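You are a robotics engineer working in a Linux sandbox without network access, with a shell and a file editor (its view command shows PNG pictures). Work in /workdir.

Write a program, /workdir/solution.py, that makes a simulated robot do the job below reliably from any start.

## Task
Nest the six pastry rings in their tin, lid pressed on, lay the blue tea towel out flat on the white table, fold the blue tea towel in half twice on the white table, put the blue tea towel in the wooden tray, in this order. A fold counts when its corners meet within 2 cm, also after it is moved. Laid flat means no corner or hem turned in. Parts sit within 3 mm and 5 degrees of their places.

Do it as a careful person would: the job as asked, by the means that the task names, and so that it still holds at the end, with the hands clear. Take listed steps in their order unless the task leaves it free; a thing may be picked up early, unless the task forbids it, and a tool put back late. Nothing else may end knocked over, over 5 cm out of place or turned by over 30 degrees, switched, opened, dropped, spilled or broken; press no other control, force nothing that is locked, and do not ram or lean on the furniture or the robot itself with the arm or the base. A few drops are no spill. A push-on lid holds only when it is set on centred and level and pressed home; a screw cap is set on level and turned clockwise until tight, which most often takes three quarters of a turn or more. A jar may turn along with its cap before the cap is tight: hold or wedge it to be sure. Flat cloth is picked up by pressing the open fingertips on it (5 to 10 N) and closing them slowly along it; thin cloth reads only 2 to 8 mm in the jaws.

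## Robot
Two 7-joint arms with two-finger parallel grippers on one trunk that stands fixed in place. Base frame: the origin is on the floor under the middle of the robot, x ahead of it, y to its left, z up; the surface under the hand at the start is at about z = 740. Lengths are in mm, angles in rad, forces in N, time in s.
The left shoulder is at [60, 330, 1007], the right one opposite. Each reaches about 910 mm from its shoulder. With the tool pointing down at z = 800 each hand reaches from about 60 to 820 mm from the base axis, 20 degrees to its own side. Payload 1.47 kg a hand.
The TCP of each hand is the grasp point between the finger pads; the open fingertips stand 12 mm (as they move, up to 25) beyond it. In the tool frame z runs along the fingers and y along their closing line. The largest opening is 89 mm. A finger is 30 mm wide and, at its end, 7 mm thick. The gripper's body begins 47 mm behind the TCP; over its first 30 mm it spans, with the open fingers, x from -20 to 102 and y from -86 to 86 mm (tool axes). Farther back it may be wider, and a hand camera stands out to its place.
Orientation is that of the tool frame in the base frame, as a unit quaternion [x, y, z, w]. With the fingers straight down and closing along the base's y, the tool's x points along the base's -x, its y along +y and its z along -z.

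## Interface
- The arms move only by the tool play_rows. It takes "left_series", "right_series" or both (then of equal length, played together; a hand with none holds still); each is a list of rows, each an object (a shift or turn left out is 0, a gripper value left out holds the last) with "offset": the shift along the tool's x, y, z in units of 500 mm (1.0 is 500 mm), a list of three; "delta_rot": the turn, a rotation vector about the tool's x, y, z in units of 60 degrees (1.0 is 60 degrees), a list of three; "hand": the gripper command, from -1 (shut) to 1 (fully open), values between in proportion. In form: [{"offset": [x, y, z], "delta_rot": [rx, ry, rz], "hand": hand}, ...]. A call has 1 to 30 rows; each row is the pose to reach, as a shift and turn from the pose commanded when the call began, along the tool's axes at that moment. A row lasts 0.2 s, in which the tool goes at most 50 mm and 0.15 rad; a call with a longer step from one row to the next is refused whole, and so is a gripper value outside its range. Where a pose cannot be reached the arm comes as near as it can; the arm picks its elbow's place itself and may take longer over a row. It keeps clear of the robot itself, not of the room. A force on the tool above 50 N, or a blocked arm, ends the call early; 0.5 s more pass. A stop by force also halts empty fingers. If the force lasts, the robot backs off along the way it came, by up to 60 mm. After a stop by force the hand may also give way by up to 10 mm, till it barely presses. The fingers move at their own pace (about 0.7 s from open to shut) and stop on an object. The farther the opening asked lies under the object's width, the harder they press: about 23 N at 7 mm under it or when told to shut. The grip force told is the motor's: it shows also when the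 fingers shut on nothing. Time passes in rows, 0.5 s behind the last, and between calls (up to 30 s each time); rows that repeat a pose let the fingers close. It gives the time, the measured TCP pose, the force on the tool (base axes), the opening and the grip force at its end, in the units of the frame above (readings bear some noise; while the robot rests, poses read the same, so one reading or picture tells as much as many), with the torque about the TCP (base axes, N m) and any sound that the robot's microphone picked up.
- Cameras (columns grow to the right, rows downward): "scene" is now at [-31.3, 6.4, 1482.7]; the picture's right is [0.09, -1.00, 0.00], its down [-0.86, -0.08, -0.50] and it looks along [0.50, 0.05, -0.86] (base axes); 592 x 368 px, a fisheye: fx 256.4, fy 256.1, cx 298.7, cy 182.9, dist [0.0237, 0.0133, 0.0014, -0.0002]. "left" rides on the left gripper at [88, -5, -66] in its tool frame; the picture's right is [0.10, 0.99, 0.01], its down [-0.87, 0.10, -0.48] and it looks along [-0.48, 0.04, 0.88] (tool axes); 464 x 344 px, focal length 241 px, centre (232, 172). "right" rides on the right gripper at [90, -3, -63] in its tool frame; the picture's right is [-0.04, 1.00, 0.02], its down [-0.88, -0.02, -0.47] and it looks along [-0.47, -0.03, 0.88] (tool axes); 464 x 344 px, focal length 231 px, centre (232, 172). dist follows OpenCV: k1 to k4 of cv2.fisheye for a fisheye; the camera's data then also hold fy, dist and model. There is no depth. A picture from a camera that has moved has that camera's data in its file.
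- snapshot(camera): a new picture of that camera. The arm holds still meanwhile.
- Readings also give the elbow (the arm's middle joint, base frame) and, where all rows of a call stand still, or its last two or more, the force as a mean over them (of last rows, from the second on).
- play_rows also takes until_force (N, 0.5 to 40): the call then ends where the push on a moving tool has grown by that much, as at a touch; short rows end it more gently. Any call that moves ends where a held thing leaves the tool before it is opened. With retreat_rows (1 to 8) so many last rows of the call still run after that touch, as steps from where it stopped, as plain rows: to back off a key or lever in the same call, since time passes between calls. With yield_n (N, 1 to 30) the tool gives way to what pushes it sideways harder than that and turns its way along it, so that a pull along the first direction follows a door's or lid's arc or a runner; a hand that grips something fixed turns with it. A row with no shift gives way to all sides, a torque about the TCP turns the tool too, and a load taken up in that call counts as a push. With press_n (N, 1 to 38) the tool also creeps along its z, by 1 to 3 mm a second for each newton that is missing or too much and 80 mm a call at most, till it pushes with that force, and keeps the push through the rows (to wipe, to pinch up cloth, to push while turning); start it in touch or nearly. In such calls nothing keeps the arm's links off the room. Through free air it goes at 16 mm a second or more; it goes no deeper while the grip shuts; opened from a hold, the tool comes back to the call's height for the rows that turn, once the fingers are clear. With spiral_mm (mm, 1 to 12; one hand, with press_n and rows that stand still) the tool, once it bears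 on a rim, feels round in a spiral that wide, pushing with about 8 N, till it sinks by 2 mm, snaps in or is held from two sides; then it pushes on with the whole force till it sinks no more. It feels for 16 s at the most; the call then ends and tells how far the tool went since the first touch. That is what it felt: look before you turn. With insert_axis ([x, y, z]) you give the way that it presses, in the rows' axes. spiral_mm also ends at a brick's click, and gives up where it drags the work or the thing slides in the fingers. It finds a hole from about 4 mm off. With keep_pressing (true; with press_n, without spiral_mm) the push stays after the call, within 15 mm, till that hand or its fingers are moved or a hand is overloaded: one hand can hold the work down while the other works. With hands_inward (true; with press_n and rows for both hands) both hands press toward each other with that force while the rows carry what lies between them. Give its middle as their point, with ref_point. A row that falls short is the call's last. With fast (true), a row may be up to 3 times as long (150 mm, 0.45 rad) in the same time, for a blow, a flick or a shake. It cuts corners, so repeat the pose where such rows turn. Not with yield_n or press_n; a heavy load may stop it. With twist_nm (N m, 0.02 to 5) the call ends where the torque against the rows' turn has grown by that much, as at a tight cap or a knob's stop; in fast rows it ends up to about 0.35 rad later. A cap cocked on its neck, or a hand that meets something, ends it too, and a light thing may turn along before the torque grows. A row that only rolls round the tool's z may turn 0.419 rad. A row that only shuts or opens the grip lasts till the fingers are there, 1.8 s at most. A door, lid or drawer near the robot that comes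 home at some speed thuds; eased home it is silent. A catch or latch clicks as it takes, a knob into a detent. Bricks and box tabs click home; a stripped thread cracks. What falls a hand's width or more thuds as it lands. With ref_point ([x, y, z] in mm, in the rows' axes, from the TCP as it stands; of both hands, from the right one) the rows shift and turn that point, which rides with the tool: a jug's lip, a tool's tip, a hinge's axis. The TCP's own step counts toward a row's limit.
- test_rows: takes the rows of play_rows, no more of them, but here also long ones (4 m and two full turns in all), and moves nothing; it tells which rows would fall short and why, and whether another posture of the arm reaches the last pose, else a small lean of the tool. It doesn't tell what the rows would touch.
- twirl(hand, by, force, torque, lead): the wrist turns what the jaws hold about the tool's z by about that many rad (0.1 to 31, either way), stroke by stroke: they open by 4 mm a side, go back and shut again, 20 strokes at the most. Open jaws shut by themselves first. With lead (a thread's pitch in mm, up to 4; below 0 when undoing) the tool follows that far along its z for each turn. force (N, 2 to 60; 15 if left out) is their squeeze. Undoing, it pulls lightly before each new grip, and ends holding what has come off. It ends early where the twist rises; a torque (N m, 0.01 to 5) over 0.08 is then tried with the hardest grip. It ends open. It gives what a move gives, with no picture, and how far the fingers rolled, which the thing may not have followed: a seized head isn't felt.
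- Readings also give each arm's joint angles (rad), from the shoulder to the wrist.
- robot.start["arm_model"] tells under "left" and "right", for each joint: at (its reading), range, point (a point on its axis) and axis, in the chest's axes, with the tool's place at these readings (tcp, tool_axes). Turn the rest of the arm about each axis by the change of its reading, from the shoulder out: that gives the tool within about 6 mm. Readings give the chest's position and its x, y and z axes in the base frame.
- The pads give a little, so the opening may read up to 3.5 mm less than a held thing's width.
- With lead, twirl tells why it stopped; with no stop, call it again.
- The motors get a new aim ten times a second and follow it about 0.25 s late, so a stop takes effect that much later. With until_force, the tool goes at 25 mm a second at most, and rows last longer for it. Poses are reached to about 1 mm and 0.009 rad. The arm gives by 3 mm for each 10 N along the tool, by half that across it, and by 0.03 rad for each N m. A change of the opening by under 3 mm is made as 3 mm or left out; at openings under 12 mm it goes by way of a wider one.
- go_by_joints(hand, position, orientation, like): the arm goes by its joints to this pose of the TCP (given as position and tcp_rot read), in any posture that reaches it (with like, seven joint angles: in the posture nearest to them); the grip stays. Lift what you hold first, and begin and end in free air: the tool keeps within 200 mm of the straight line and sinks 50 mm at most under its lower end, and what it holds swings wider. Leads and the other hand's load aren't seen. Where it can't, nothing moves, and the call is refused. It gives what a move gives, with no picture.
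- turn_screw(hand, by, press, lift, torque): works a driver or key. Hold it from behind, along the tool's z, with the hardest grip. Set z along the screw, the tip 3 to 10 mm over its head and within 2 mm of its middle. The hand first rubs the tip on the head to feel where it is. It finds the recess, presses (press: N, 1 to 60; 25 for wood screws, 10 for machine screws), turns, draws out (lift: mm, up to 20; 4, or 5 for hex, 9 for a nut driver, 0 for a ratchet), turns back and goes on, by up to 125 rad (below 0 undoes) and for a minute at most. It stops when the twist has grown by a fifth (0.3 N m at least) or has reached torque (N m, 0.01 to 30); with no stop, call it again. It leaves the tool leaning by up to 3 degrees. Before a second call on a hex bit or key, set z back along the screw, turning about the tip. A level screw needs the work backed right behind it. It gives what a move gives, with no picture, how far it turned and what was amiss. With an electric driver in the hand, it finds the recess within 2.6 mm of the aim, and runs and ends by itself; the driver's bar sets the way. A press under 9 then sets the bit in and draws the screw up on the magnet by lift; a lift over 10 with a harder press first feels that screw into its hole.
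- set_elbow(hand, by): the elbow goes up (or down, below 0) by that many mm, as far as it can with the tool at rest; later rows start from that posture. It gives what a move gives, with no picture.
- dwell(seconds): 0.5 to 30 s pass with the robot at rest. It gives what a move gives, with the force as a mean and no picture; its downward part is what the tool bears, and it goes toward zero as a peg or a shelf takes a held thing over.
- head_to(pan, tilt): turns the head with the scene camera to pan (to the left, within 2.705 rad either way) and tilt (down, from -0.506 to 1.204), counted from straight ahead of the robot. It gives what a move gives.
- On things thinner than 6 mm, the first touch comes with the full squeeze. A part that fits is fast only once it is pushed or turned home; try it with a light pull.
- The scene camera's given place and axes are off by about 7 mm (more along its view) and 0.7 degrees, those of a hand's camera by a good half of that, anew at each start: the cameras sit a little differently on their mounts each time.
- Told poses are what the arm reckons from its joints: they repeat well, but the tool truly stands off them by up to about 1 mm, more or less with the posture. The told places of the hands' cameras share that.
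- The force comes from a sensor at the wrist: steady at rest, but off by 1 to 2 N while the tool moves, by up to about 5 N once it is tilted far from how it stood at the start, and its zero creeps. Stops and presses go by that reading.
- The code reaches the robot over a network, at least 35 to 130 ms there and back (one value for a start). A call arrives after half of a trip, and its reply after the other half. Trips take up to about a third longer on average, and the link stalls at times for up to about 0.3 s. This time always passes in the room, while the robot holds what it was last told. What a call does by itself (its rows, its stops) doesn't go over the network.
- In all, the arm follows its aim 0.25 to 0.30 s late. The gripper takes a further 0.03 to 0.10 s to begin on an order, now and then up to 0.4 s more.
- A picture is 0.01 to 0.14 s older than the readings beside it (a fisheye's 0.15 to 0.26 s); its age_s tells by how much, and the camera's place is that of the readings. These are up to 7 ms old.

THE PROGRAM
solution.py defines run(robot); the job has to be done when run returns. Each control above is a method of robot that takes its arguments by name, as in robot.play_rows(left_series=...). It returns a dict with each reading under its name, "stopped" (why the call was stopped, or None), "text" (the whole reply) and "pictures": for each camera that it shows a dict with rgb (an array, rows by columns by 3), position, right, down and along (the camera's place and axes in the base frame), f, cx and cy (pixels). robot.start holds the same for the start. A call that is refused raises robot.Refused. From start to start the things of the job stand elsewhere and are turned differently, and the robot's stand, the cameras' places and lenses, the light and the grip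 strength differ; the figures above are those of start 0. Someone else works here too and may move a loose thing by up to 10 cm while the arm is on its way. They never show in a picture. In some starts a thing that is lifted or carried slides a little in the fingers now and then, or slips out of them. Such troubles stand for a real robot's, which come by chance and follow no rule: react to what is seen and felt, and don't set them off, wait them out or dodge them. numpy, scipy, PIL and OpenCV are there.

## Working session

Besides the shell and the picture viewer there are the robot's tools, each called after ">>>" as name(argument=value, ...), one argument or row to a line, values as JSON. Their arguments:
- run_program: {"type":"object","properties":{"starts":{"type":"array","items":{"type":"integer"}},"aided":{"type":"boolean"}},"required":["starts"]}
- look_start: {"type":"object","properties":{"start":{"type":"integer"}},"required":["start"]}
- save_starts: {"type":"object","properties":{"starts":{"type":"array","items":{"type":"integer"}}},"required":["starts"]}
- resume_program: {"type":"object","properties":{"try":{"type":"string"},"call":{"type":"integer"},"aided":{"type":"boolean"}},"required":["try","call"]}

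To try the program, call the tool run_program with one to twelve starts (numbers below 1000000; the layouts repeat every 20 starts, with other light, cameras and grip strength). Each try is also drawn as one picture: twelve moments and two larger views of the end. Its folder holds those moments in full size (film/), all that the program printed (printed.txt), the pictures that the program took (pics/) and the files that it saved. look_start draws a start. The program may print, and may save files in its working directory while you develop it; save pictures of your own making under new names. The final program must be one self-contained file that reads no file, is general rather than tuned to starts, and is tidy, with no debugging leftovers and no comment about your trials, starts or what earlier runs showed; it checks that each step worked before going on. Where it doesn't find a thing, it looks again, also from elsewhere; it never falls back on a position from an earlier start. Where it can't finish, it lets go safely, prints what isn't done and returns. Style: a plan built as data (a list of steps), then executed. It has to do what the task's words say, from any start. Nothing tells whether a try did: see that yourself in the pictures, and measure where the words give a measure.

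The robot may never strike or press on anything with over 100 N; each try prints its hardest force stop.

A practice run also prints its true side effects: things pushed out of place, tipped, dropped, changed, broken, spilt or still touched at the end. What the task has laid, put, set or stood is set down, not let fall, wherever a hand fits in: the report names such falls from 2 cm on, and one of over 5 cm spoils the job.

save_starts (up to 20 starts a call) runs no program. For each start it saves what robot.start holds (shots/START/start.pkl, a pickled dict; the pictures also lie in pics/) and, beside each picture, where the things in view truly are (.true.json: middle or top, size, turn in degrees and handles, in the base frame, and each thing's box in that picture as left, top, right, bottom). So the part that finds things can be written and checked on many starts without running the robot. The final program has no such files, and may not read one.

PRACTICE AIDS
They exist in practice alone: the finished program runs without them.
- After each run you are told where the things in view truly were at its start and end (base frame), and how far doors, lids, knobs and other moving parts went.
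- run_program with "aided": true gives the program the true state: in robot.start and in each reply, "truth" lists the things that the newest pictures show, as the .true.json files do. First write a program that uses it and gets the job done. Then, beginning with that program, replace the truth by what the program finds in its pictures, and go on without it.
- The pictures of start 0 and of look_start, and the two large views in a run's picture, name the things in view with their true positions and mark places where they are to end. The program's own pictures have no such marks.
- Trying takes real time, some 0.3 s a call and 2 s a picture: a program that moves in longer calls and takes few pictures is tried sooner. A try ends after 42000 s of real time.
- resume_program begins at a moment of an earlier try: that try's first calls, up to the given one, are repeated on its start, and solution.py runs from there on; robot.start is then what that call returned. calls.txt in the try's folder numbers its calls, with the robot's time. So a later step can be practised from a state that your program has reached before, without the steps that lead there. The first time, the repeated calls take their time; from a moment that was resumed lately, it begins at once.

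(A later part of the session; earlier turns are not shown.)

```bash
cd /workdir && cat src/60_tin.py && cat dev/x_base.py && cat dev/t77.py dev/ua.py
```

```text
# ---------------------------------------------------------------- the rings and the lid

GRIP_DEPTH = 9.0
CARRY = 45.0  # a carried part's lower edge, over the table
AHEAD = 50.0  # the TCP stands this far beyond a part that its camera looks at
TIN_YAW = np.pi / 2
CENTRED = 1.6


class TinWork:
    """Nests the rings and closes the tin. The left hand does it; the right one hands over far parts."""

    def __init__(self, bench):
        self.bench, self.rig = bench, bench.rig
        self.tin = None
        self.known = {}  # by radius: each part where it was first seen or last held
        self.lid_lifted = False
        self.hollow = np.zeros(2)  # the innermost ring's centre, from the tin's

    def grip_yaw(self, hand, part):
        """The yaw at which the fingers, and the camera's view, are freest of the part's neighbours."""
        half = grip_radius(part.radius)
        fingers = [(x, side * (half + y)) for x in (-15, 0, 15) for y in (2, 10, 22) for side in (1, -1)]
        yaws = np.array(yaw_choices(hand, part.centre, self.rig.aim[hand][3], np.pi / 12))
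        room = self.bench.room([Frame(part.centre, yaw).place(fingers + [(-half - 30, 0)]) for yaw in yaws], part)
        room = np.minimum(room, 12)
        return yaws[np.argmax(room.min(axis=1) + room.mean(axis=1) - np.abs(yaws - self.rig.aim[hand][3]))]

    def inspect(self, part):
        """Look at a part from close by: the part as it is now, and the hand that stands over it."""
        bench = self.bench
        for _ in range(3):
            hand = hand_for(part)
            yaw = TIN_YAW if part.radius == TIN_RADIUS else self.grip_yaw(hand, part)
            bench.park(OTHER[hand])
            bench.travel({hand: reaching(hand, part.centre + 0.7 * AHEAD * heading(yaw), bench.z + 90, yaw)}, opening=OPEN)
            expected = part
            seen = spot_parts(self.rig.look(hand), Grid.around(expected.centre, 150, 0.7), bench.z)
            part = min(seen, key=lambda other: distance(other.centre, expected.centre), default=None)
            bench.parts = distinct(seen + [old for old in bench.parts if distance(old.centre, expected.centre) > 55])
            if part is None or distance(part.centre, expected.centre) > 40:
                break
            if distance(part.centre, expected.centre) < 8 and part.radius == expected.radius and part in bench.parts:
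                return part, hand
        return None, None

    def locate(self, radius):
        """The part with this radius, and the hand over it; the table is searched again if it has gone."""
        bench = self.bench
        for part in sorted(bench.parts, key=lambda part: -part.score):
            self.known.setdefault(part.radius, part)
        for depths in (None, *SWEEPS):
            if depths:
                bench.park(*HANDS)
                views = bench.sweep(depths)
                bench.note(views)
                if all(part.radius != radius or part.score < 0.8 for part in bench.parts):
                    if radius in RING_RADII and radius in self.known:
                        self.stand_up(self.known[radius], views["left"] + views["right"])
                    elif radius == TIN_RADIUS and self.lid_lifted:
                        self.uncover(self.known[LID_RADIUS])
            tried = []
            for _ in range(4):
                likely = [part for part in bench.parts if abs(part.radius - radius) < 5
                          and (part.radius == LID_RADIUS) == (radius == LID_RADIUS)
                          and all(distance(part.centre, place) > 15 for place in tried)]
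                if likely:
                    best = max(likely, key=lambda part: part.score - 0.15 * abs(part.radius - radius))
                    tried.append(best.centre)
                    part, hand = self.inspect(best)
                    if part and part.radius == radius:
                        return part, hand
        raise Stuck("a part was not found")

    def holding(self, hand, radius):
        return -4.5 < self.rig.opening(hand) - 2 * grip_radius(radius) < 2.5

    def grip_pose(self, radius, xy, lift, yaw):
        """The pose that holds a part with its lower edge this far over the table."""
        tips = LID_HEIGHT + 4 if radius == LID_RADIUS else RING_HEIGHT - GRIP_DEPTH
        return tips_at(xy, self.bench.z + lift + tips, yaw, opening=2 * grip_radius(radius))

    def pick(self, hand, part, grip, gap=13.0):
        rig, width = self.rig, 2 * grip_radius(part.radius)
        self.known[part.radius] = part
        self.lid_lifted |= part.radius == LID_RADIUS
        rig.go(hand, shifted(grip, z=60), shifted(grip, z=GRIP_DEPTH + 16), step=25, opening=width + gap)
        if not rig.go(hand, grip, step=5, until_force=6):
            raise Stuck("the fingers met something beside a part")
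        rig.grip([hand], width - 8)
        if not self.holding(hand, part.radius):
            rig.grip([hand], width + 13)
        rig.go(hand, shifted(grip, z=CARRY), step=20)
        if not self.holding(hand, part.radius):
            raise Stuck("a part was not in the grip")

    def carry(self, hand, part, xy, yaw):
        """Carry a part low over the table, round the cloths and away from the edge."""
        bench, start, goal = self.bench, self.rig.aim[hand], self.grip_pose(part.radius, xy, CARRY, yaw)
        bends = Grid.around((start + goal) / 2, 180, 30).xy.reshape(-1, 2)
        ways = np.concatenate([np.linspace(start[:2], bends, 15), np.linspace(bends, goal[:2], 15)])
        gaps = bench.grid.sample(ndimage.distance_transform_edt(~bench.cloth) * bench.grid.cell, ways)
        crowded = np.maximum(part.radius + 25 - np.minimum(gaps, bench.table.local(ways)[..., 0]), 0).sum(axis=0)
        bend = (start + goal) / 2
        bend[:2] = bends[np.argmin(crowded + np.linalg.norm(np.diff(ways, axis=0), axis=-1).sum(axis=0))]
        arrived = self.rig.go(hand, bend, goal, step=30, hold=1)
        part.centre = self.rig.position(hand)[:2]
        if not (arrived and self.holding(hand, part.radius)):
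            raise Stuck("a part did not arrive in the grip")

    def set_down(self, hand, part):
        self.carry(hand, part, self.bench.bare_spot(part.centre), SIDE[hand] * np.pi / 2)
        self.land(hand, part)

    def land(self, hand, part):
        self.rig.shift([hand], z=-CARRY - 1, step=4, until_force=3)
        self.rig.grip([hand], 2 * grip_radius(part.radius) + 13)
        self.rig.shift([hand], z=60)

    def stand_up(self, ring, views):
        """If a ring lies on its side near where it was lost, take it with leaning fingers and swing it upright."""
        bench = self.bench
        for half, cell in ((160, 2.5), (8, 1.0)):
            places = Grid.around(ring.centre, half, cell).xy.reshape(-1, 2)
            free = (bench.room(places) > ring.radius - 5) & (bench.table.local(places)[:, 0] > 5)
            ring, axis = find_toppled(views, places[free], bench.z, ring.radius)
        if ring.score < 0.22:
            return
        hand, width = hand_for(ring), 2 * ring.radius
        yaw = min(yaw_choices(hand, ring.centre, axis),
                  key=lambda yaw: abs(distance(ring.centre - 100 * heading(yaw), SHOULDER[hand]) - 430))
        grip = tips_at(ring.centre - 2 * heading(yaw), bench.z + max(ring.radius - 8, 8), yaw, 0.38 * heading(yaw), width)
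        bench.park(OTHER[hand])
        bench.travel({hand: shifted(grip, z=70)}, opening=OPEN)
        self.pick(hand, ring, grip, 24)
        ring.centre, yaw = bench.bare_spot(ring.centre), SIDE[hand] * np.pi / 2
        bench.travel({hand: tips_at(ring.centre, bench.z + CARRY + 13, yaw, -heading(yaw), width)}, step=25)
        self.land(hand, ring)
        bench.parts.append(ring)

    def uncover(self, lid):
        """If the lid lies loose on the tin near where it was lost, put it back on the table."""
        bench = self.bench
        bench.park("right")
        for _ in range(3):
            bench.travel({"left": reaching("left", lid.centre + 15 * heading(TIN_YAW), bench.z + 125, TIN_YAW)}, opening=OPEN)
            lid = find_lid(self.rig.look("left"), Grid.around(lid.centre, 150, 0.7), bench.z + LID_SEAT + 3)
        if lid.score > 0.6:
            bench.parts = [lid, Part(lid.centre, TIN_RADIUS, lid.score)]
            self.pick("left", lid, self.grip_pose(LID_RADIUS, lid.centre, TIN_HEIGHT, TIN_YAW), 24)
            self.set_down("left", lid)

    def fetch(self, radius):
        """Bring a part over the tin in the left hand."""
        self.tin = self.tin or self.locate(TIN_RADIUS)[0]
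        part, hand = self.locate(radius)
        self.pick(hand, part, self.grip_pose(radius, part.centre, 0, self.rig.aim[hand][3]))
        if hand == "right":
            self.set_down(hand, part)
            return self.fetch(radius)
        self.carry(hand, part, self.tin.centre + AHEAD * heading(TIN_YAW), TIN_YAW)
        centre, score = trace_tin(self.rig.look(hand), self.tin.centre, self.bench.z, 4.0)
        if score < 0.37:
            self.set_down(hand, part)
            raise Stuck("the tin was no longer in its place")
        self.tin.centre = centre
        return part

    def lower_into_tin(self, part, entry, seat, lift, slack):
        """Let a part in at one place and down to another; if it jams, put it back on the table."""
        rig = self.rig
        over, inside, down = (self.grip_pose(part.radius, xy, height, TIN_YAW) for xy, height in
                              ((entry, TIN_HEIGHT + 5), (entry, max(lift, RING_HEIGHT - 2)), (seat, lift)))
        rig.go("left", shifted(over, z=3), step=25)
        rig.follow("left", 0.0)
        rig.go("left", over, inside, down, step=3, until_force=4)
        if not self.holding("left", part.radius):
            raise Stuck("a part left the grip over the tin")
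        if rig.position("left")[2] > down[2] + slack:
            rig.go("left", shifted(over, z=3), step=20)
            self.set_down("left", part)
            raise Stuck("a part did not go into its place")
        self.bench.parts.remove(part)

    def look_at_tin(self):
        place = self.tin.centre + AHEAD * heading(TIN_YAW)
        self.rig.go("left", shifted(self.rig.aim["left"], z=20), pose(place, self.bench.z + 95, TIN_YAW), step=30, hold=1)
        return self.rig.look("left")

    def measure_nested(self, radius):
        """Whether this ring is the innermost one on the tin's floor; notes where it stands."""
        view = self.look_at_tin()
        self.tin.centre, _ = trace_tin(view, self.tin.centre, self.bench.z, 5.0)
        traces = {size: trace_nested(view, self.tin.centre, size, self.bench.z + TIN_FLOOR)
                  for size in RING_RADII if 0 <= size - radius < 5}
        centre, score = traces[radius]
        nested = score >= max(0.17, *(other for _, other in traces.values()))
        if nested:
            self.hollow = centre - self.tin.centre
        return nested

    def centre_ring(self, radius, overshoot):
        """Dip a corner of the shut fingers into the innermost ring and push it to the middle."""
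        tilt, depth, ahead = 0.75, 3.0, heading(TIN_YAW)
        section = Frame(np.zeros(2), TIN_YAW).place(rectangle((2 * depth, 2 * FINGER_THICKNESS)))
        push = -unit(self.hollow)
        reach = overshoot + min(np.sqrt((corner @ push) ** 2 + (radius - WALL) ** 2 - corner @ corner) - corner @ push
                                for corner in section)

        def corner_at(offset, z):
            middle = self.tin.centre + offset + FINGER_WIDTH / 2 * np.cos(tilt) * -ahead
            top = self.bench.z + TIN_FLOOR + RING_HEIGHT
            return tips_at(middle, top + z + FINGER_WIDTH / 2 * np.sin(tilt), TIN_YAW, -tilt * ahead)

        self.rig.go("left", corner_at(self.hollow, 25), corner_at(self.hollow, 8), opening=0)
        self.rig.follow("left", 0.0)
        self.rig.go("left", corner_at(self.hollow, -depth), corner_at(reach * push, -depth), step=2, until_force=4)
        self.rig.go("left", corner_at((reach - 1) * push, 25), step=15)

    def nest(self, radius):
        if self.tin is None:
            self.tin, _ = self.locate(TIN_RADIUS)
            nested = self.measure_nested(radius)
        else:
            nested = False
        if not nested:
            ring = self.fetch(radius)
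            entry = self.tin.centre + self.hollow
            seat = entry - self.hollow * min(1.0, 1.0 / (np.linalg.norm(self.hollow) + 1e-9))
            fits = np.hypot(radius + 6 + FINGER_THICKNESS, FINGER_WIDTH / 2) < TIN_RADIUS - WALL
            tips = 1.0 + (TIN_FLOOR + RING_HEIGHT if fits else TIN_HEIGHT)
            self.lower_into_tin(ring, entry, seat, tips + GRIP_DEPTH - RING_HEIGHT, 8.0)
            self.rig.grip(["left"], 2 * radius + 5)
        for overshoot in (0.6, 1.1, 1.6, 1.0):
            if not self.measure_nested(radius):
                raise Stuck("the ring does not stand in the tin")
            if np.linalg.norm(self.hollow) < CENTRED:
                return
            self.centre_ring(radius, overshoot)
        raise Stuck("the ring stays off centre")

    def close(self):
        if self.tin is None:
            self.nest(RING_RADII[-1])
        rig, lid = self.rig, self.fetch(LID_RADIUS)
        self.lower_into_tin(lid, self.tin.centre, self.tin.centre, LID_SEAT, 4.0)
        for force in (14, 22, 30, 38, 38):
            rig.shift(["left"], hold=7, press_n=force)
            if "snap" in rig.now["text"]:
                break
        else:
            rig.shift(["left"], z=20, step=10)
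            self.bench.parts.append(lid)
            self.set_down("left", lid)
            raise Stuck("the lid did not snap on")
        self.clear_lane()
        rig.grip(["left"], 45)
        rig.shift(["left"], z=60)

    def clear_lane(self):
        """Slide the closed tin a little aside if it leaves the towel too narrow a lane."""
        bench = self.bench
        bench.tin = self.tin
        lacking = min(TOWEL_WIDTH + 50 - np.subtract(*bench.lane_sides()), 36)
        if lacking > 5:
            self.tin.centre = self.tin.centre + lacking * bench.table.axes[1]
            self.rig.go("left", self.grip_pose(LID_RADIUS, self.tin.centre, LID_SEAT, TIN_YAW), step=3)

    def let_go(self):
        """Set down what a hand still holds, and forget where the tin stood."""
        self.tin = None
        for hand in HANDS:
            if self.rig.now[f"{hand}_grasp_force"] > 5 and self.rig.opening(hand) > 10:
                self.rig.shift([hand], z=40)
                self.set_down(hand, Part(self.rig.position(hand)[:2], self.rig.opening(hand) / 2, 0.0))


def hand_for(part):
    near = distance(part.centre, SHOULDER["left"]) < EASY_REACH or part.centre[1] > 0
    return "left" if near or part.radius == TIN_RADIUS else "right"


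def grip_radius(radius):
    return KNOB_RADIUS if radius == LID_RADIUS else radius


# ---- experiment helpers (never in the final program)
import time, pickle
LOG=open('log.txt','w')
def log(*a): print(*a,file=LOG,flush=True)
def r1(a): return np.round(np.asarray(a,float),1).tolist()
TRUTH={}
_call=Rig.call
STATE=dict(n=0,calls=0,tag='')
def call(self,control,**kw):
    t=time.time(); r=_call(self,control,**kw); STATE['calls']+=1
    for th in (r.get('truth') or []): TRUTH[th['name']]=th
    if control=='snapshot':
        STATE['n']+=1
        pickle.dump(dict(pic=r['pictures'][kw['camera']],truth=r.get('truth'),mount=self.mount.get(kw['camera']),white=self.white.get(kw['camera']),now={k:v for k,v in self.now.items() if k not in('pictures','truth')}),open('snap_%03d_%s_%s.pkl'%(STATE['n'],kw['camera'],STATE['tag']),'wb'))
        log('  #%d snap %d %s'%(STATE['calls'],STATE['n'],kw['camera']))
    elif 'left_position' in r:
        hs=[h for h in HANDS if h+'_series' in kw or kw.get('hand')==h]
        log('  #%d'%STATE['calls'],control[:4],len(kw.get(hs[0]+'_series',[])) if hs else '',{k:v for k,v in kw.items() if 'series' not in k and k not in('like','orientation')} or '','t=%.0f real %.1f'%(r['time'],time.time()-t),(r['stopped'] or '')[:105]+(' J%s %s'%(r['left_joint angles'],r['right_joint angles']) if 'its limit' in (r['stopped'] or '') else ''),'REACH '+r['text'][max(0,r['text'].find('out of reach')-40):][:230] if 'out of reach' in r['text'] else '','HEARD '+r['text'].split('heard')[1][:20] if 'heard' in r['text'] else '',*[(h[0],r1(r[h+'_position']),r[h+'_contact_force'],r[h+'_gripper_width']) for h in hs])
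    if 'left_position' in r and any(th['name']=='blue tea towel' for th in r.get('truth') or []):
        print(repr((STATE['calls'],STATE['tag'],TRUTH['blue tea towel']['own_corners'],TRUTH['blue tea towel']['top_z'],[r1(r[h+'_position'])+[r[h+'_gripper_width']] for h in HANDS])),file=CLOG,flush=True)
    return r
CLOG=open('corners.txt','w')
Rig.call=call
def snap(g,cam,tag=''):
    STATE['tag']=tag; v=g.look(cam); STATE['tag']=''; return v
def towel(tag=''):
    t=TRUTH['blue tea towel']; c=np.array(t['own_corners'])
    log('TOWEL',tag,c.astype(int).tolist(),'open',t['lies_open'],'top',t['top_z'],'sides',[int(distance(c[i],c[(i+1)%4])) for i in range(4)],{k:v for k,v in t.items() if k not in('name','centre','corners','own_corners','lies_open','top_z','box')})
    return c
def begin(robot):
    for th in (robot.start.get('truth') or []): TRUTH[th['name']]=th
    return Rig(robot)
_paths=Rig.paths
def paths(self,goals,step,hold=0):
    P=_paths(self,goals,step,hold); n=len(next(iter(P.values())))
    Q={h:P.get(h,[self.aim[h]]*n) for h in HANDS}
    c=min(clearance(a,b) for a,b in zip(Q['left'],Q['right'])); sl=min(arm_slack(h,t) for h in P for t in P[h])
    if c<25 or sl<-6: log('  ! clearance %.0f slack %.0f'%(c,sl))
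    return P
Rig.paths=paths
# A hand as balls in tool axes (x, y, z, radius): fingers, body, camera and wrist.
HAND_BALLS = np.array([(0, 0, 10, 24), (0, 0, -20, 34), (0, 42, -70, 36), (0, -42, -70, 36),
                       (0, 0, -115, 52), (0, 0, -170, 50), (0, 0, -240, 62),
                       (95, 0, -76, 32), (62, 0, -115, 22)], float)


def clearance(tool, other):
    """The gap between two hands."""
    first, second = (hand[:3] + HAND_BALLS[:, :3] @ tool_axes(hand).T for hand in (tool, other))
    apart = np.linalg.norm(first[:, None] - second, axis=-1)
    return float((apart - HAND_BALLS[:, 3] - HAND_BALLS[:, 3:]).min())


import glob,sys
exec(open('/workdir/dev/cl.py').read())
for d in sorted(glob.glob('runs/*_start*')):
    if int(d[5:8])<int(sys.argv[1]) or not os.path.exists(d+'/corners.txt'): continue
    try: R=clog(d)
    except Exception as e: continue
    idx=[i for i,r in enumerate(R) if r[1]=='clasp' and R[i-1][1]=='fold_again']
    if not idx: continue
    i=idx[-1]; flat=[r for r in R[:i] if r[1]=='sheet' and np.sort(cdist(r[2],r[2]).ravel())[4]>290]
    after=next((r for r in R[i:] if r[1]=='sheet'),None); c=R[i][2]
    if not flat or after is None: continue
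    a=after[2]; e=R[-1][2]; rel=lambda a:' '.join(f(a[k]-np.r_[a[1,:2],0]) for k in (0,3,2))
    print(d[5:8],d[14:].ljust(3),'z',flat[-1][2][:,2].round().astype(int),'over',f(c[2]),f(c[3]),'| f2 g%2d'%cdist(a,a).max(),rel(a),'| end g%2d'%cdist(e,e).max(),rel(e))
"""offline access to the pictures of an unaided run"""
import json,glob,pickle,os,sys
from PIL import Image
exec(''.join(open(f).read() for f in sorted(glob.glob('/workdir/src/*.py'))))
class Run:
    def __init__(s,name,z):
        r,st=name.split('_'); s.dir=f'/workdir/runs/{r}_start{st}'; s.z=z
        start=pickle.load(open(f'/workdir/shots/{st}/start.pkl','rb'))
        s.cam={}
        for h in HANDS:
            A=Rotation.from_quat(start[h+'_tcp_rot']).as_matrix(); p=start['pictures'][h]
            s.cam[h]=((np.array(p['position'])-start[h+'_position'])@A, np.array([p[k] for k in('right','down','along')])@A)
        s.names=[os.path.basename(f)[:-4] for f in sorted(glob.glob(s.dir+'/pics/*.png'),key=lambda f:int(os.path.basename(f).split('_')[0]))]
        s.names=[n for n in s.names if not n.startswith('000')]
        s.snaps=[int(l.split()[0]) for l in open(s.dir+'/calls.txt') if 'snapshot' in l]
        s.mount={}; s.white={}
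        c=s.dir.replace('/runs/','/dev/cache_')+'.pkl'
        if os.path.exists(c): s.mount,s.white,t=pickle.load(open(c,'rb'))
        else:
            for h,n in (('left',s.names[3]),('right',s.names[4])):
                v=s.view(n); s.mount[h],sh=fit_mount(v,v.tcp,v.tool,88.9)
            vs={h:[s.view(n) for n in s.names[5:17] if h in n] for h in HANDS}
            s.white={h:np.median([table_white(v) for v in vs[h]],axis=0) for h in HANDS}
            t=find_front_edge(vs['left']+vs['right'],z); t=(t.origin,t.yaw)
            pickle.dump((s.mount,s.white,t),open(c,'wb'))
        s.table=Frame(*t)
    def full(s,n): return n if isinstance(n,str) else next(x for x in s.names if int(x.split('_')[0])==n)
    def call(s,n): return s.snaps[s.names.index(s.full(n))]
    def view(s,n,opening=88.9):
        n=s.full(n); p=json.load(open(f'{s.dir}/pics/{n}.json')); p['rgb']=np.array(Image.open(f'{s.dir}/pics/{n}.png').convert('RGB')); h=n.split('_')[1]
        v=View(p,s.mount.get(h)); v.white=s.white.get(h)
        if h in HANDS:
            o,C=s.cam[h]; v.tool=np.array([p[k] for k in('right','down','along')]).T@C; v.tcp=np.array(p['position'])-v.tool@o
            if h in s.mount: v.hide_gripper(v.tcp,v.tool,opening,1.5)
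        return v
ZS={200:740,201:749,202:744,203:744,204:740,205:741,206:736,207:749,208:736,209:749,210:745,211:737.5}
```

```bash
cd /workdir && for d in runs/114_*; do echo "== $d $(tail -1 $d/calls.txt | cut -c1-60)"; cat $d/printed.txt | cut -c1-200; done; ls runs | sed 's/_start.*//' | uniq -c | tail -32 | tr '\n' ' '; python dev/t77.py 100
```

```text
== runs/114_start200 415 745.2 s play_rows
nest the very small ring: a part was not in the grip
nest the very small ring: a part was not in the grip
Done.
== runs/114_start201 400 725.0 s set_elbow
Done.
== runs/114_start202 443 804.6 s play_rows
nest the large ring: the fingers met something beside a part
Done.
== runs/114_start203 570 1070.8 s play_rows
lay the towel out flat: the hands do not have the towel by its corners
lay the towel out flat: the towel does not lie flat
fold the towel in half: the towel does not lie squarely folded
Done.
== runs/114_start204 1658 3472.0 s snapshot
nest the small ring: a part was not in the grip
lay the towel out flat: the hands do not have the towel by its corners
lay the towel out flat: the towel does not lie flat
lay the towel out flat: stopped in row 20 (left hand): the held thing left the tool; the commanded pose is now the measured one
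lay the towel out flat: the towel does not lie flat
lay the towel out flat: the towel's tip did not come up
lay the towel out flat: the towel does not lie flat
lay the towel out flat: stopped in row 9 (right hand): the held thing left the tool; the commanded pose is now the measured one
lay the towel out flat: the towel does not lie flat
lay the towel out flat: the towel's far corners do not lie open
lay the towel out flat: the towel does not lie flat
lay the towel out flat: the towel's far corners do not lie open
lay the towel out flat: the towel does not lie flat
lay the towel out flat: the towel's far corners do not lie open
lay the towel out flat: the towel does not lie flat
lay the towel out flat: the towel's far corners do not lie open
lay the towel out flat: the towel does not lie flat
lay the towel out flat: no short edge of the towel was found
lay the towel out flat: the towel does not lie flat
lay the towel out flat: no short edge of the towel was found
lay the towel out flat: the towel does not lie flat
Not done: lay the towel out flat; fold the towel in half; fold the towel in half again; put the towel in the tray; slide the tray back to its place
== runs/114_start205 437 773.4 s set_elbow
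nest the largest ring: the fingers met something beside a part
Done.
== runs/114_start206 533 1011.8 s play_rows
lay the towel out flat: the towel is not in the grip
lay the towel out flat: the towel does not lie flat
Done.
== runs/114_start207 809 1058.0 s snapshot
nest the largest ring: a part did not arrive in the grip
nest the largest ring: a part was not in the grip
nest the largest ring: the fingers met something beside a part
nest the largest ring: the fingers met something beside a part
nest the largest ring: a part was not in the grip
nest the smallest ring: a part was not found
nest the smallest ring: a part was not found
nest the smallest ring: a part was not found
nest the smallest ring: a part was not found
nest the smallest ring: a part was not found
nest the smallest ring: a part was not found
nest the smallest ring: a part was not found
Not done: nest the smallest ring; press the lid on; lay the towel out flat; fold the towel in half; fold the towel in half again; put the towel in the tray; slide the tray back to its place
== runs/114_start208 395 681.5 s play_rows
Done.
== runs/114_start209 690 1245.4 s play_rows
nest the largest ring: a part left the grip over the tin
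nest the medium ring: a part did not arrive in the grip
lay the towel out flat: the towel's far corners do not lie open
lay the towel out flat: the towel does not lie flat
lay the towel out flat: the towel's far corners do not lie open
lay the towel out flat: the towel does not lie flat
lay the towel out flat: a corner of the towel is turned in
lay the towel out flat: a corner of the towel is turned in
Done.
== runs/114_start210 415 779.8 s play_rows
Done.
== runs/114_start211 445 840.9 s play_rows
lay the towel out flat: the hands do not have the towel by its corners
lay the towel out flat: the towel does not lie flat
Done.
      1 095       1 096       1 097       1 098       1 099      12 100       1 101      12 102       1 103       1 104       1 105       1 106       3 107      12 108       1 109      12 110      12 111       1 112       1 113      12 114       1 116       1 117       1 118       1 119       1 120       1 121       1 122       1 123       1 124       1 125       1 126       1 127 102 118 z [4 1 1 1] over (-21,155|-14) (-24,159|-12) | f2 g50 (22,-45|1) (-5,-35|1) (11,-29|1) | end g336 (-76,-29|5) (-76,259|11) (1,299|11)
102 119 z [1 1 1 1] over (-23,155|-8) (-23,158|-6) | f2 g20 (12,-15|7) (4,-5|9) (10,-7|8) | end g21 (-16,-13|12) (-9,-9|17) (-10,-11|15)
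102 120 z [ 0 13  0  3] over (-16,160|-10) (-15,149|-7) | f2 g13 (2,-8|7) (4,5|11) (5,-4|13) | end g34 (10,-2|8) (-22,-7|15) (-24,1|11)
102 121 z [10  1  1  2] over (-25,146|-9) (-28,152|-8) | f2 g11 (10,-2|3) (8,-2|13) (8,-2|11) | end g33 (18,-1|-31) (-5,-3|-6) (-5,-2|-8)
102 122 z [0 3 0 4] over (-22,155|-10) (-23,158|-7) | f2 g15 (6,-5|0) (3,2|14) (0,-1|11) | end g13 (-3,-6|6) (-2,-4|19) (-2,-2|17)
102 123 z [ 5  1  1 11] over (-23,152|-9) (-26,157|-3) | f2 g16 (8,-5|1) (1,-2|16) (2,-3|14) | end g572 (-467,-11|1) (-476,318|1) (-7,324|7)
102 124 z [ 8 14  1  2] over (-21,152|-27) (-27,148|-22) | f2 g10 (2,-8|1) (4,-7|8) (3,-9|6) | end g21 (-4,-1|7) (-13,-15|16) (-13,-12|13)
102 125 z [3 1 1 6] over (-20,154|-21) (-21,154|-21) | f2 g33 (8,-12|1) (16,-18|7) (30,-15|5) | end g30 (-12,-13|7) (-15,-23|17) (-15,-25|15)
102 126 z [ 3  1 10 12] over (0,156|-29) (-22,151|-24) | f2 g20 (8,-15|1) (5,-17|15) (3,-20|1) | end g18 (-10,-14|7) (-7,-5|19) (-17,-4|7)
102 127 z [10  6  9  0] over (-8,153|-28) (-15,158|-26) | f2 g32 (14,-21|0) (15,-20|2) (26,-19|5) | end g32 (14,-21|0) (15,-20|2) (26,-19|5)
102 128 z [1 9 1 1] over (-20,153|-19) (-20,158|-18) | f2 g14 (10,-10|1) (6,-4|6) (10,0|5) | end g10 (-2,-10|7) (-3,-8|12) (-1,-9|10)
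102 129 z [ 5 13 21  1] over (-15,144|-21) (-16,152|-19) | f2 g16 (15,-8|1) (2,-1|5) (6,-3|5) | end g29 (2,-29|7) (-5,-6|10) (-5,-9|10)
108 130 z [ 1  1 16  6] over (-8,149|-17) (-23,152|-6) | f2 g21 (5,-1|2) (-3,5|11) (13,17|4) | end g20 (0,-5|7) (3,2|17) (15,-12|10)
108 132 z [6 0 2 1] over (-13,156|-12) (-20,146|-6) | f2 g15 (-3,-2|0) (-1,10|9) (-12,9|2) | end g13 (2,2|6) (7,0|15) (8,11|9)
108 133 z [ 0  0 11  0] over (-8,146|-17) (-19,154|-11) | f2 g13 (3,-4|0) (3,1|13) (3,-1|7) | end g10 (-1,-2|6) (-1,-6|16) (-1,-3|11)
108 135 z [ 1  8 16  4] over (-3,141|-17) (-26,158|-5) | f2 g32 (17,-8|7) (-1,-2|9) (18,23|4) | end g31 (-2,-16|13) (-1,-5|18) (27,-17|10)
108 136 z [0 0 0 0] over (-22,149|-5) (-23,154|-4) | f2 g15 (9,-6|2) (2,6|11) (7,-1|14) | end g13 (-1,-4|7) (2,-5|18) (-1,-8|19)
108 137 z [1 5 1 4] over (-23,151|-7) (-22,154|-5) | f2 g12 (5,-6|5) (3,3|13) (-1,3|12) | end g11 (-3,-5|8) (-1,-8|17) (1,-1|17)
108 138 z [3 1 1 8] over (-23,150|-6) (-22,154|-4) | f2 g20 (13,-9|1) (4,-3|18) (2,-5|12) | end g16 (-8,-11|7) (-3,-6|21) (-4,-4|19)
108 140 z [ 1  1 10  5] over (-13,151|-14) (-25,157|-2) | f2 g20 (4,-5|5) (-1,9|18) (-2,7|5) | end g16 (-2,-2|9) (6,-5|23) (5,2|12)
108 141 z [3 8 1 5] over (-20,160|-7) (-18,161|3) | f2 g332 (-9,-4|-25) (2,327|4) (-1,326|-6) | end g332 (-9,-4|-25) (2,327|4) (-1,326|-6)
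108 148 z [1 1 1 5] over (-24,150|-5) (-22,154|-2) | f2 g14 (6,-3|1) (-3,-1|12) (-4,-2|11) | end g13 (1,-6|7) (-4,-1|18) (-2,2|17)
109 141 z [3 6 1 5] over (-20,154|-9) (-23,149|-3) | f2 g14 (-1,-3|1) (-3,6|12) (-7,0|5) | end g10 (0,-2|7) (4,5|14) (1,8|9)
110 139 z [1 1 1 6] over (-20,154|-11) (-23,153|-9) | f2 g12 (1,-2|3) (9,-4|12) (4,-3|9) | end g26 (16,-4|8) (-9,-11|14) (-7,-5|13)
110 142 z [3 5 3 1] over (-16,159|-17) (-19,154|-13) | f2 g 7 (-3,-1|1) (-1,-1|6) (-7,-2|4) | end g 7 (-1,4|7) (-3,2|13) (-5,5|10)
110 143 z [1 1 1 1] over (-24,150|-12) (-23,154|-9) | f2 g12 (8,-5|3) (6,-1|13) (5,-2|12) | end g12 (-3,-5|8) (-4,-7|18) (-5,-5|18)
110 144 z [2 1 1 1] over (-20,154|-9) (-21,145|-9) | f2 g333 (-5,-9|-4) (-1,315|-9) (0,324|-9) | end g333 (-5,-9|-4) (-1,315|-9) (0,324|-9)
110 145 z [1 1 1 4] over (-23,150|-9) (-24,155|-8) | f2 g14 (8,-1|1) (8,-3|12) (8,-2|10) | end g15 (-2,-5|7) (-6,-11|16) (-4,-8|15)
110 146 z [ 4  1 11  1] over (-13,148|-15) (-22,153|-10) | f2 g 9 (3,-1|2) (6,3|10) (4,1|5) | end g12 (1,-1|7) (1,-10|15) (0,-5|10)
110 147 z [ 4 18  1 10] over (-22,157|-10) (-25,150|1) | f2 g16 (-2,-6|1) (1,2|15) (-3,-7|12) | end g15 (-2,1|7) (0,-5|21) (-11,0|17)
110 149 z [1 2 1 1] over (-22,153|-15) (-21,157|-13) | f2 g299 (39,-12|1) (291,-65|7) (293,-62|6) | end g362 (-120,290|54) (-227,282|8) (-1,224|14)
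110 151 z [0 0 4 6] over (-17,149|-9) (-24,152|4) | f2 g14 (10,-6|1) (4,0|13) (4,-7|7) | end g16 (-3,-7|6) (-5,-12|18) (-9,-8|12)
110 154 z [1 1 1 1] over (-21,153|-9) (-22,157|-9) | f2 g16 (9,-7|1) (0,3|10) (3,-3|10) | end g12 (-4,-8|7) (-4,-6|16) (-6,-8|15)
110 155 z [ 1  1  1 10] over (-26,149|-17) (-29,158|-3) | f2 g18 (14,-7|1) (6,-10|13) (11,-9|12) | end g16 (-3,-13|7) (-8,-7|20) (-9,-7|18)
110 161 z [0 5 0 6] over (-22,151|-11) (-27,155|-3) | f2 g18 (7,-6|0) (7,-5|18) (8,-3|14) | end g19 (-3,-7|6) (-8,-14|21) (-5,-11|18)
111 150 z [ 0  0 10  0] over (-15,160|-14) (-20,152|-13) | f2 g11 (-2,0|0) (3,-8|5) (-7,-8|0) | end g16 (3,1|6) (-12,-3|10) (-13,5|6)
111 153 z [1 2 1 1] over (-22,153|-12) (-23,154|-9) | f2 g12 (5,-3|2) (8,-3|12) (8,-6|11) | end g15 (0,-3|7) (-2,-12|18) (-5,-9|17)
111 158 z [4 0 0 1] over (-27,149|-7) (-25,156|-3) | f2 g14 (11,-7|0) (5,-5|13) (5,-8|11) | end g14 (-6,-8|6) (-4,-6|18) (-8,-6|17)
111 159 z [1 1 1 1] over (-22,152|-16) (-21,153|-14) | f2 g12 (5,-2|2) (10,-4|9) (9,-7|8) | end g19 (-1,-3|7) (-12,-14|15) (-14,-10|13)
111 160 z [1 1 1 4] over (-21,155|-12) (-24,155|-4) | f2 g10 (6,-2|3) (6,-2|13) (4,-3|12) | end g13 (-2,-4|7) (-4,-7|19) (-5,-4|16)
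111 164 z [ 1 10  1 13] over (-26,150|-1) (-29,155|1) | f2 g14 (9,-4|3) (5,4|15) (4,2|15) | end g13 (-2,-6|9) (-3,-11|21) (2,-5|21)
111 167 z [3 1 1 1] over (-26,150|-6) (-27,155|-4) | f2 g12 (9,-5|1) (4,-4|12) (4,-7|11) | end g16 (-4,-5|7) (-9,-9|17) (-10,-7|16)
111 169 z [0 0 0 8] over (-22,156|-8) (-25,150|-2) | f2 g15 (1,-3|0) (-1,6|12) (-5,-1|7) | end g12 (-1,-1|6) (3,-2|18) (-1,3|12)
111 171 z [1 1 1 1] over (-17,161|-11) (-19,156|-13) | f2 g14 (-2,-2|1) (-8,10|7) (-12,3|6) | end g15 (0,0|7) (8,11|14) (1,11|13)
111 175 z [9 0 0 0] over (-22,151|-13) (-22,156|-10) | f2 g10 (6,-3|0) (2,-5|9) (2,-6|8) | end g11 (-1,-4|6) (-6,-7|16) (-5,-5|13)
111 181 z [1 2 1 1] over (-21,151|-14) (-22,157|-13) | f2 g11 (9,-4|1) (6,-6|7) (11,-3|7) | end g15 (-4,-6|7) (-9,-11|15) (-7,-10|14)
116 203 z [13  1 13  4] over (-8,153|-22) (-25,155|-13) | f2 g22 (4,-3|1) (8,-2|15) (16,15|5) | end g22 (4,-3|1) (8,-2|15) (16,15|5)
126 203 z [11  1  6 10] over (-19,148|-9) (-30,149|5) | f2 g23 (-1,2|1) (10,7|21) (5,0|8) | end g22 (-1,4|7) (15,1|22) (8,-4|11)
127 206 z [6 7 1 1] over (-16,152|-17) (-19,155|-14) | f2 g15 (8,-1|1) (-5,-1|10) (-4,-4|8) | end g11 (5,-1|7) (0,-4|17) (-3,-5|14)
```

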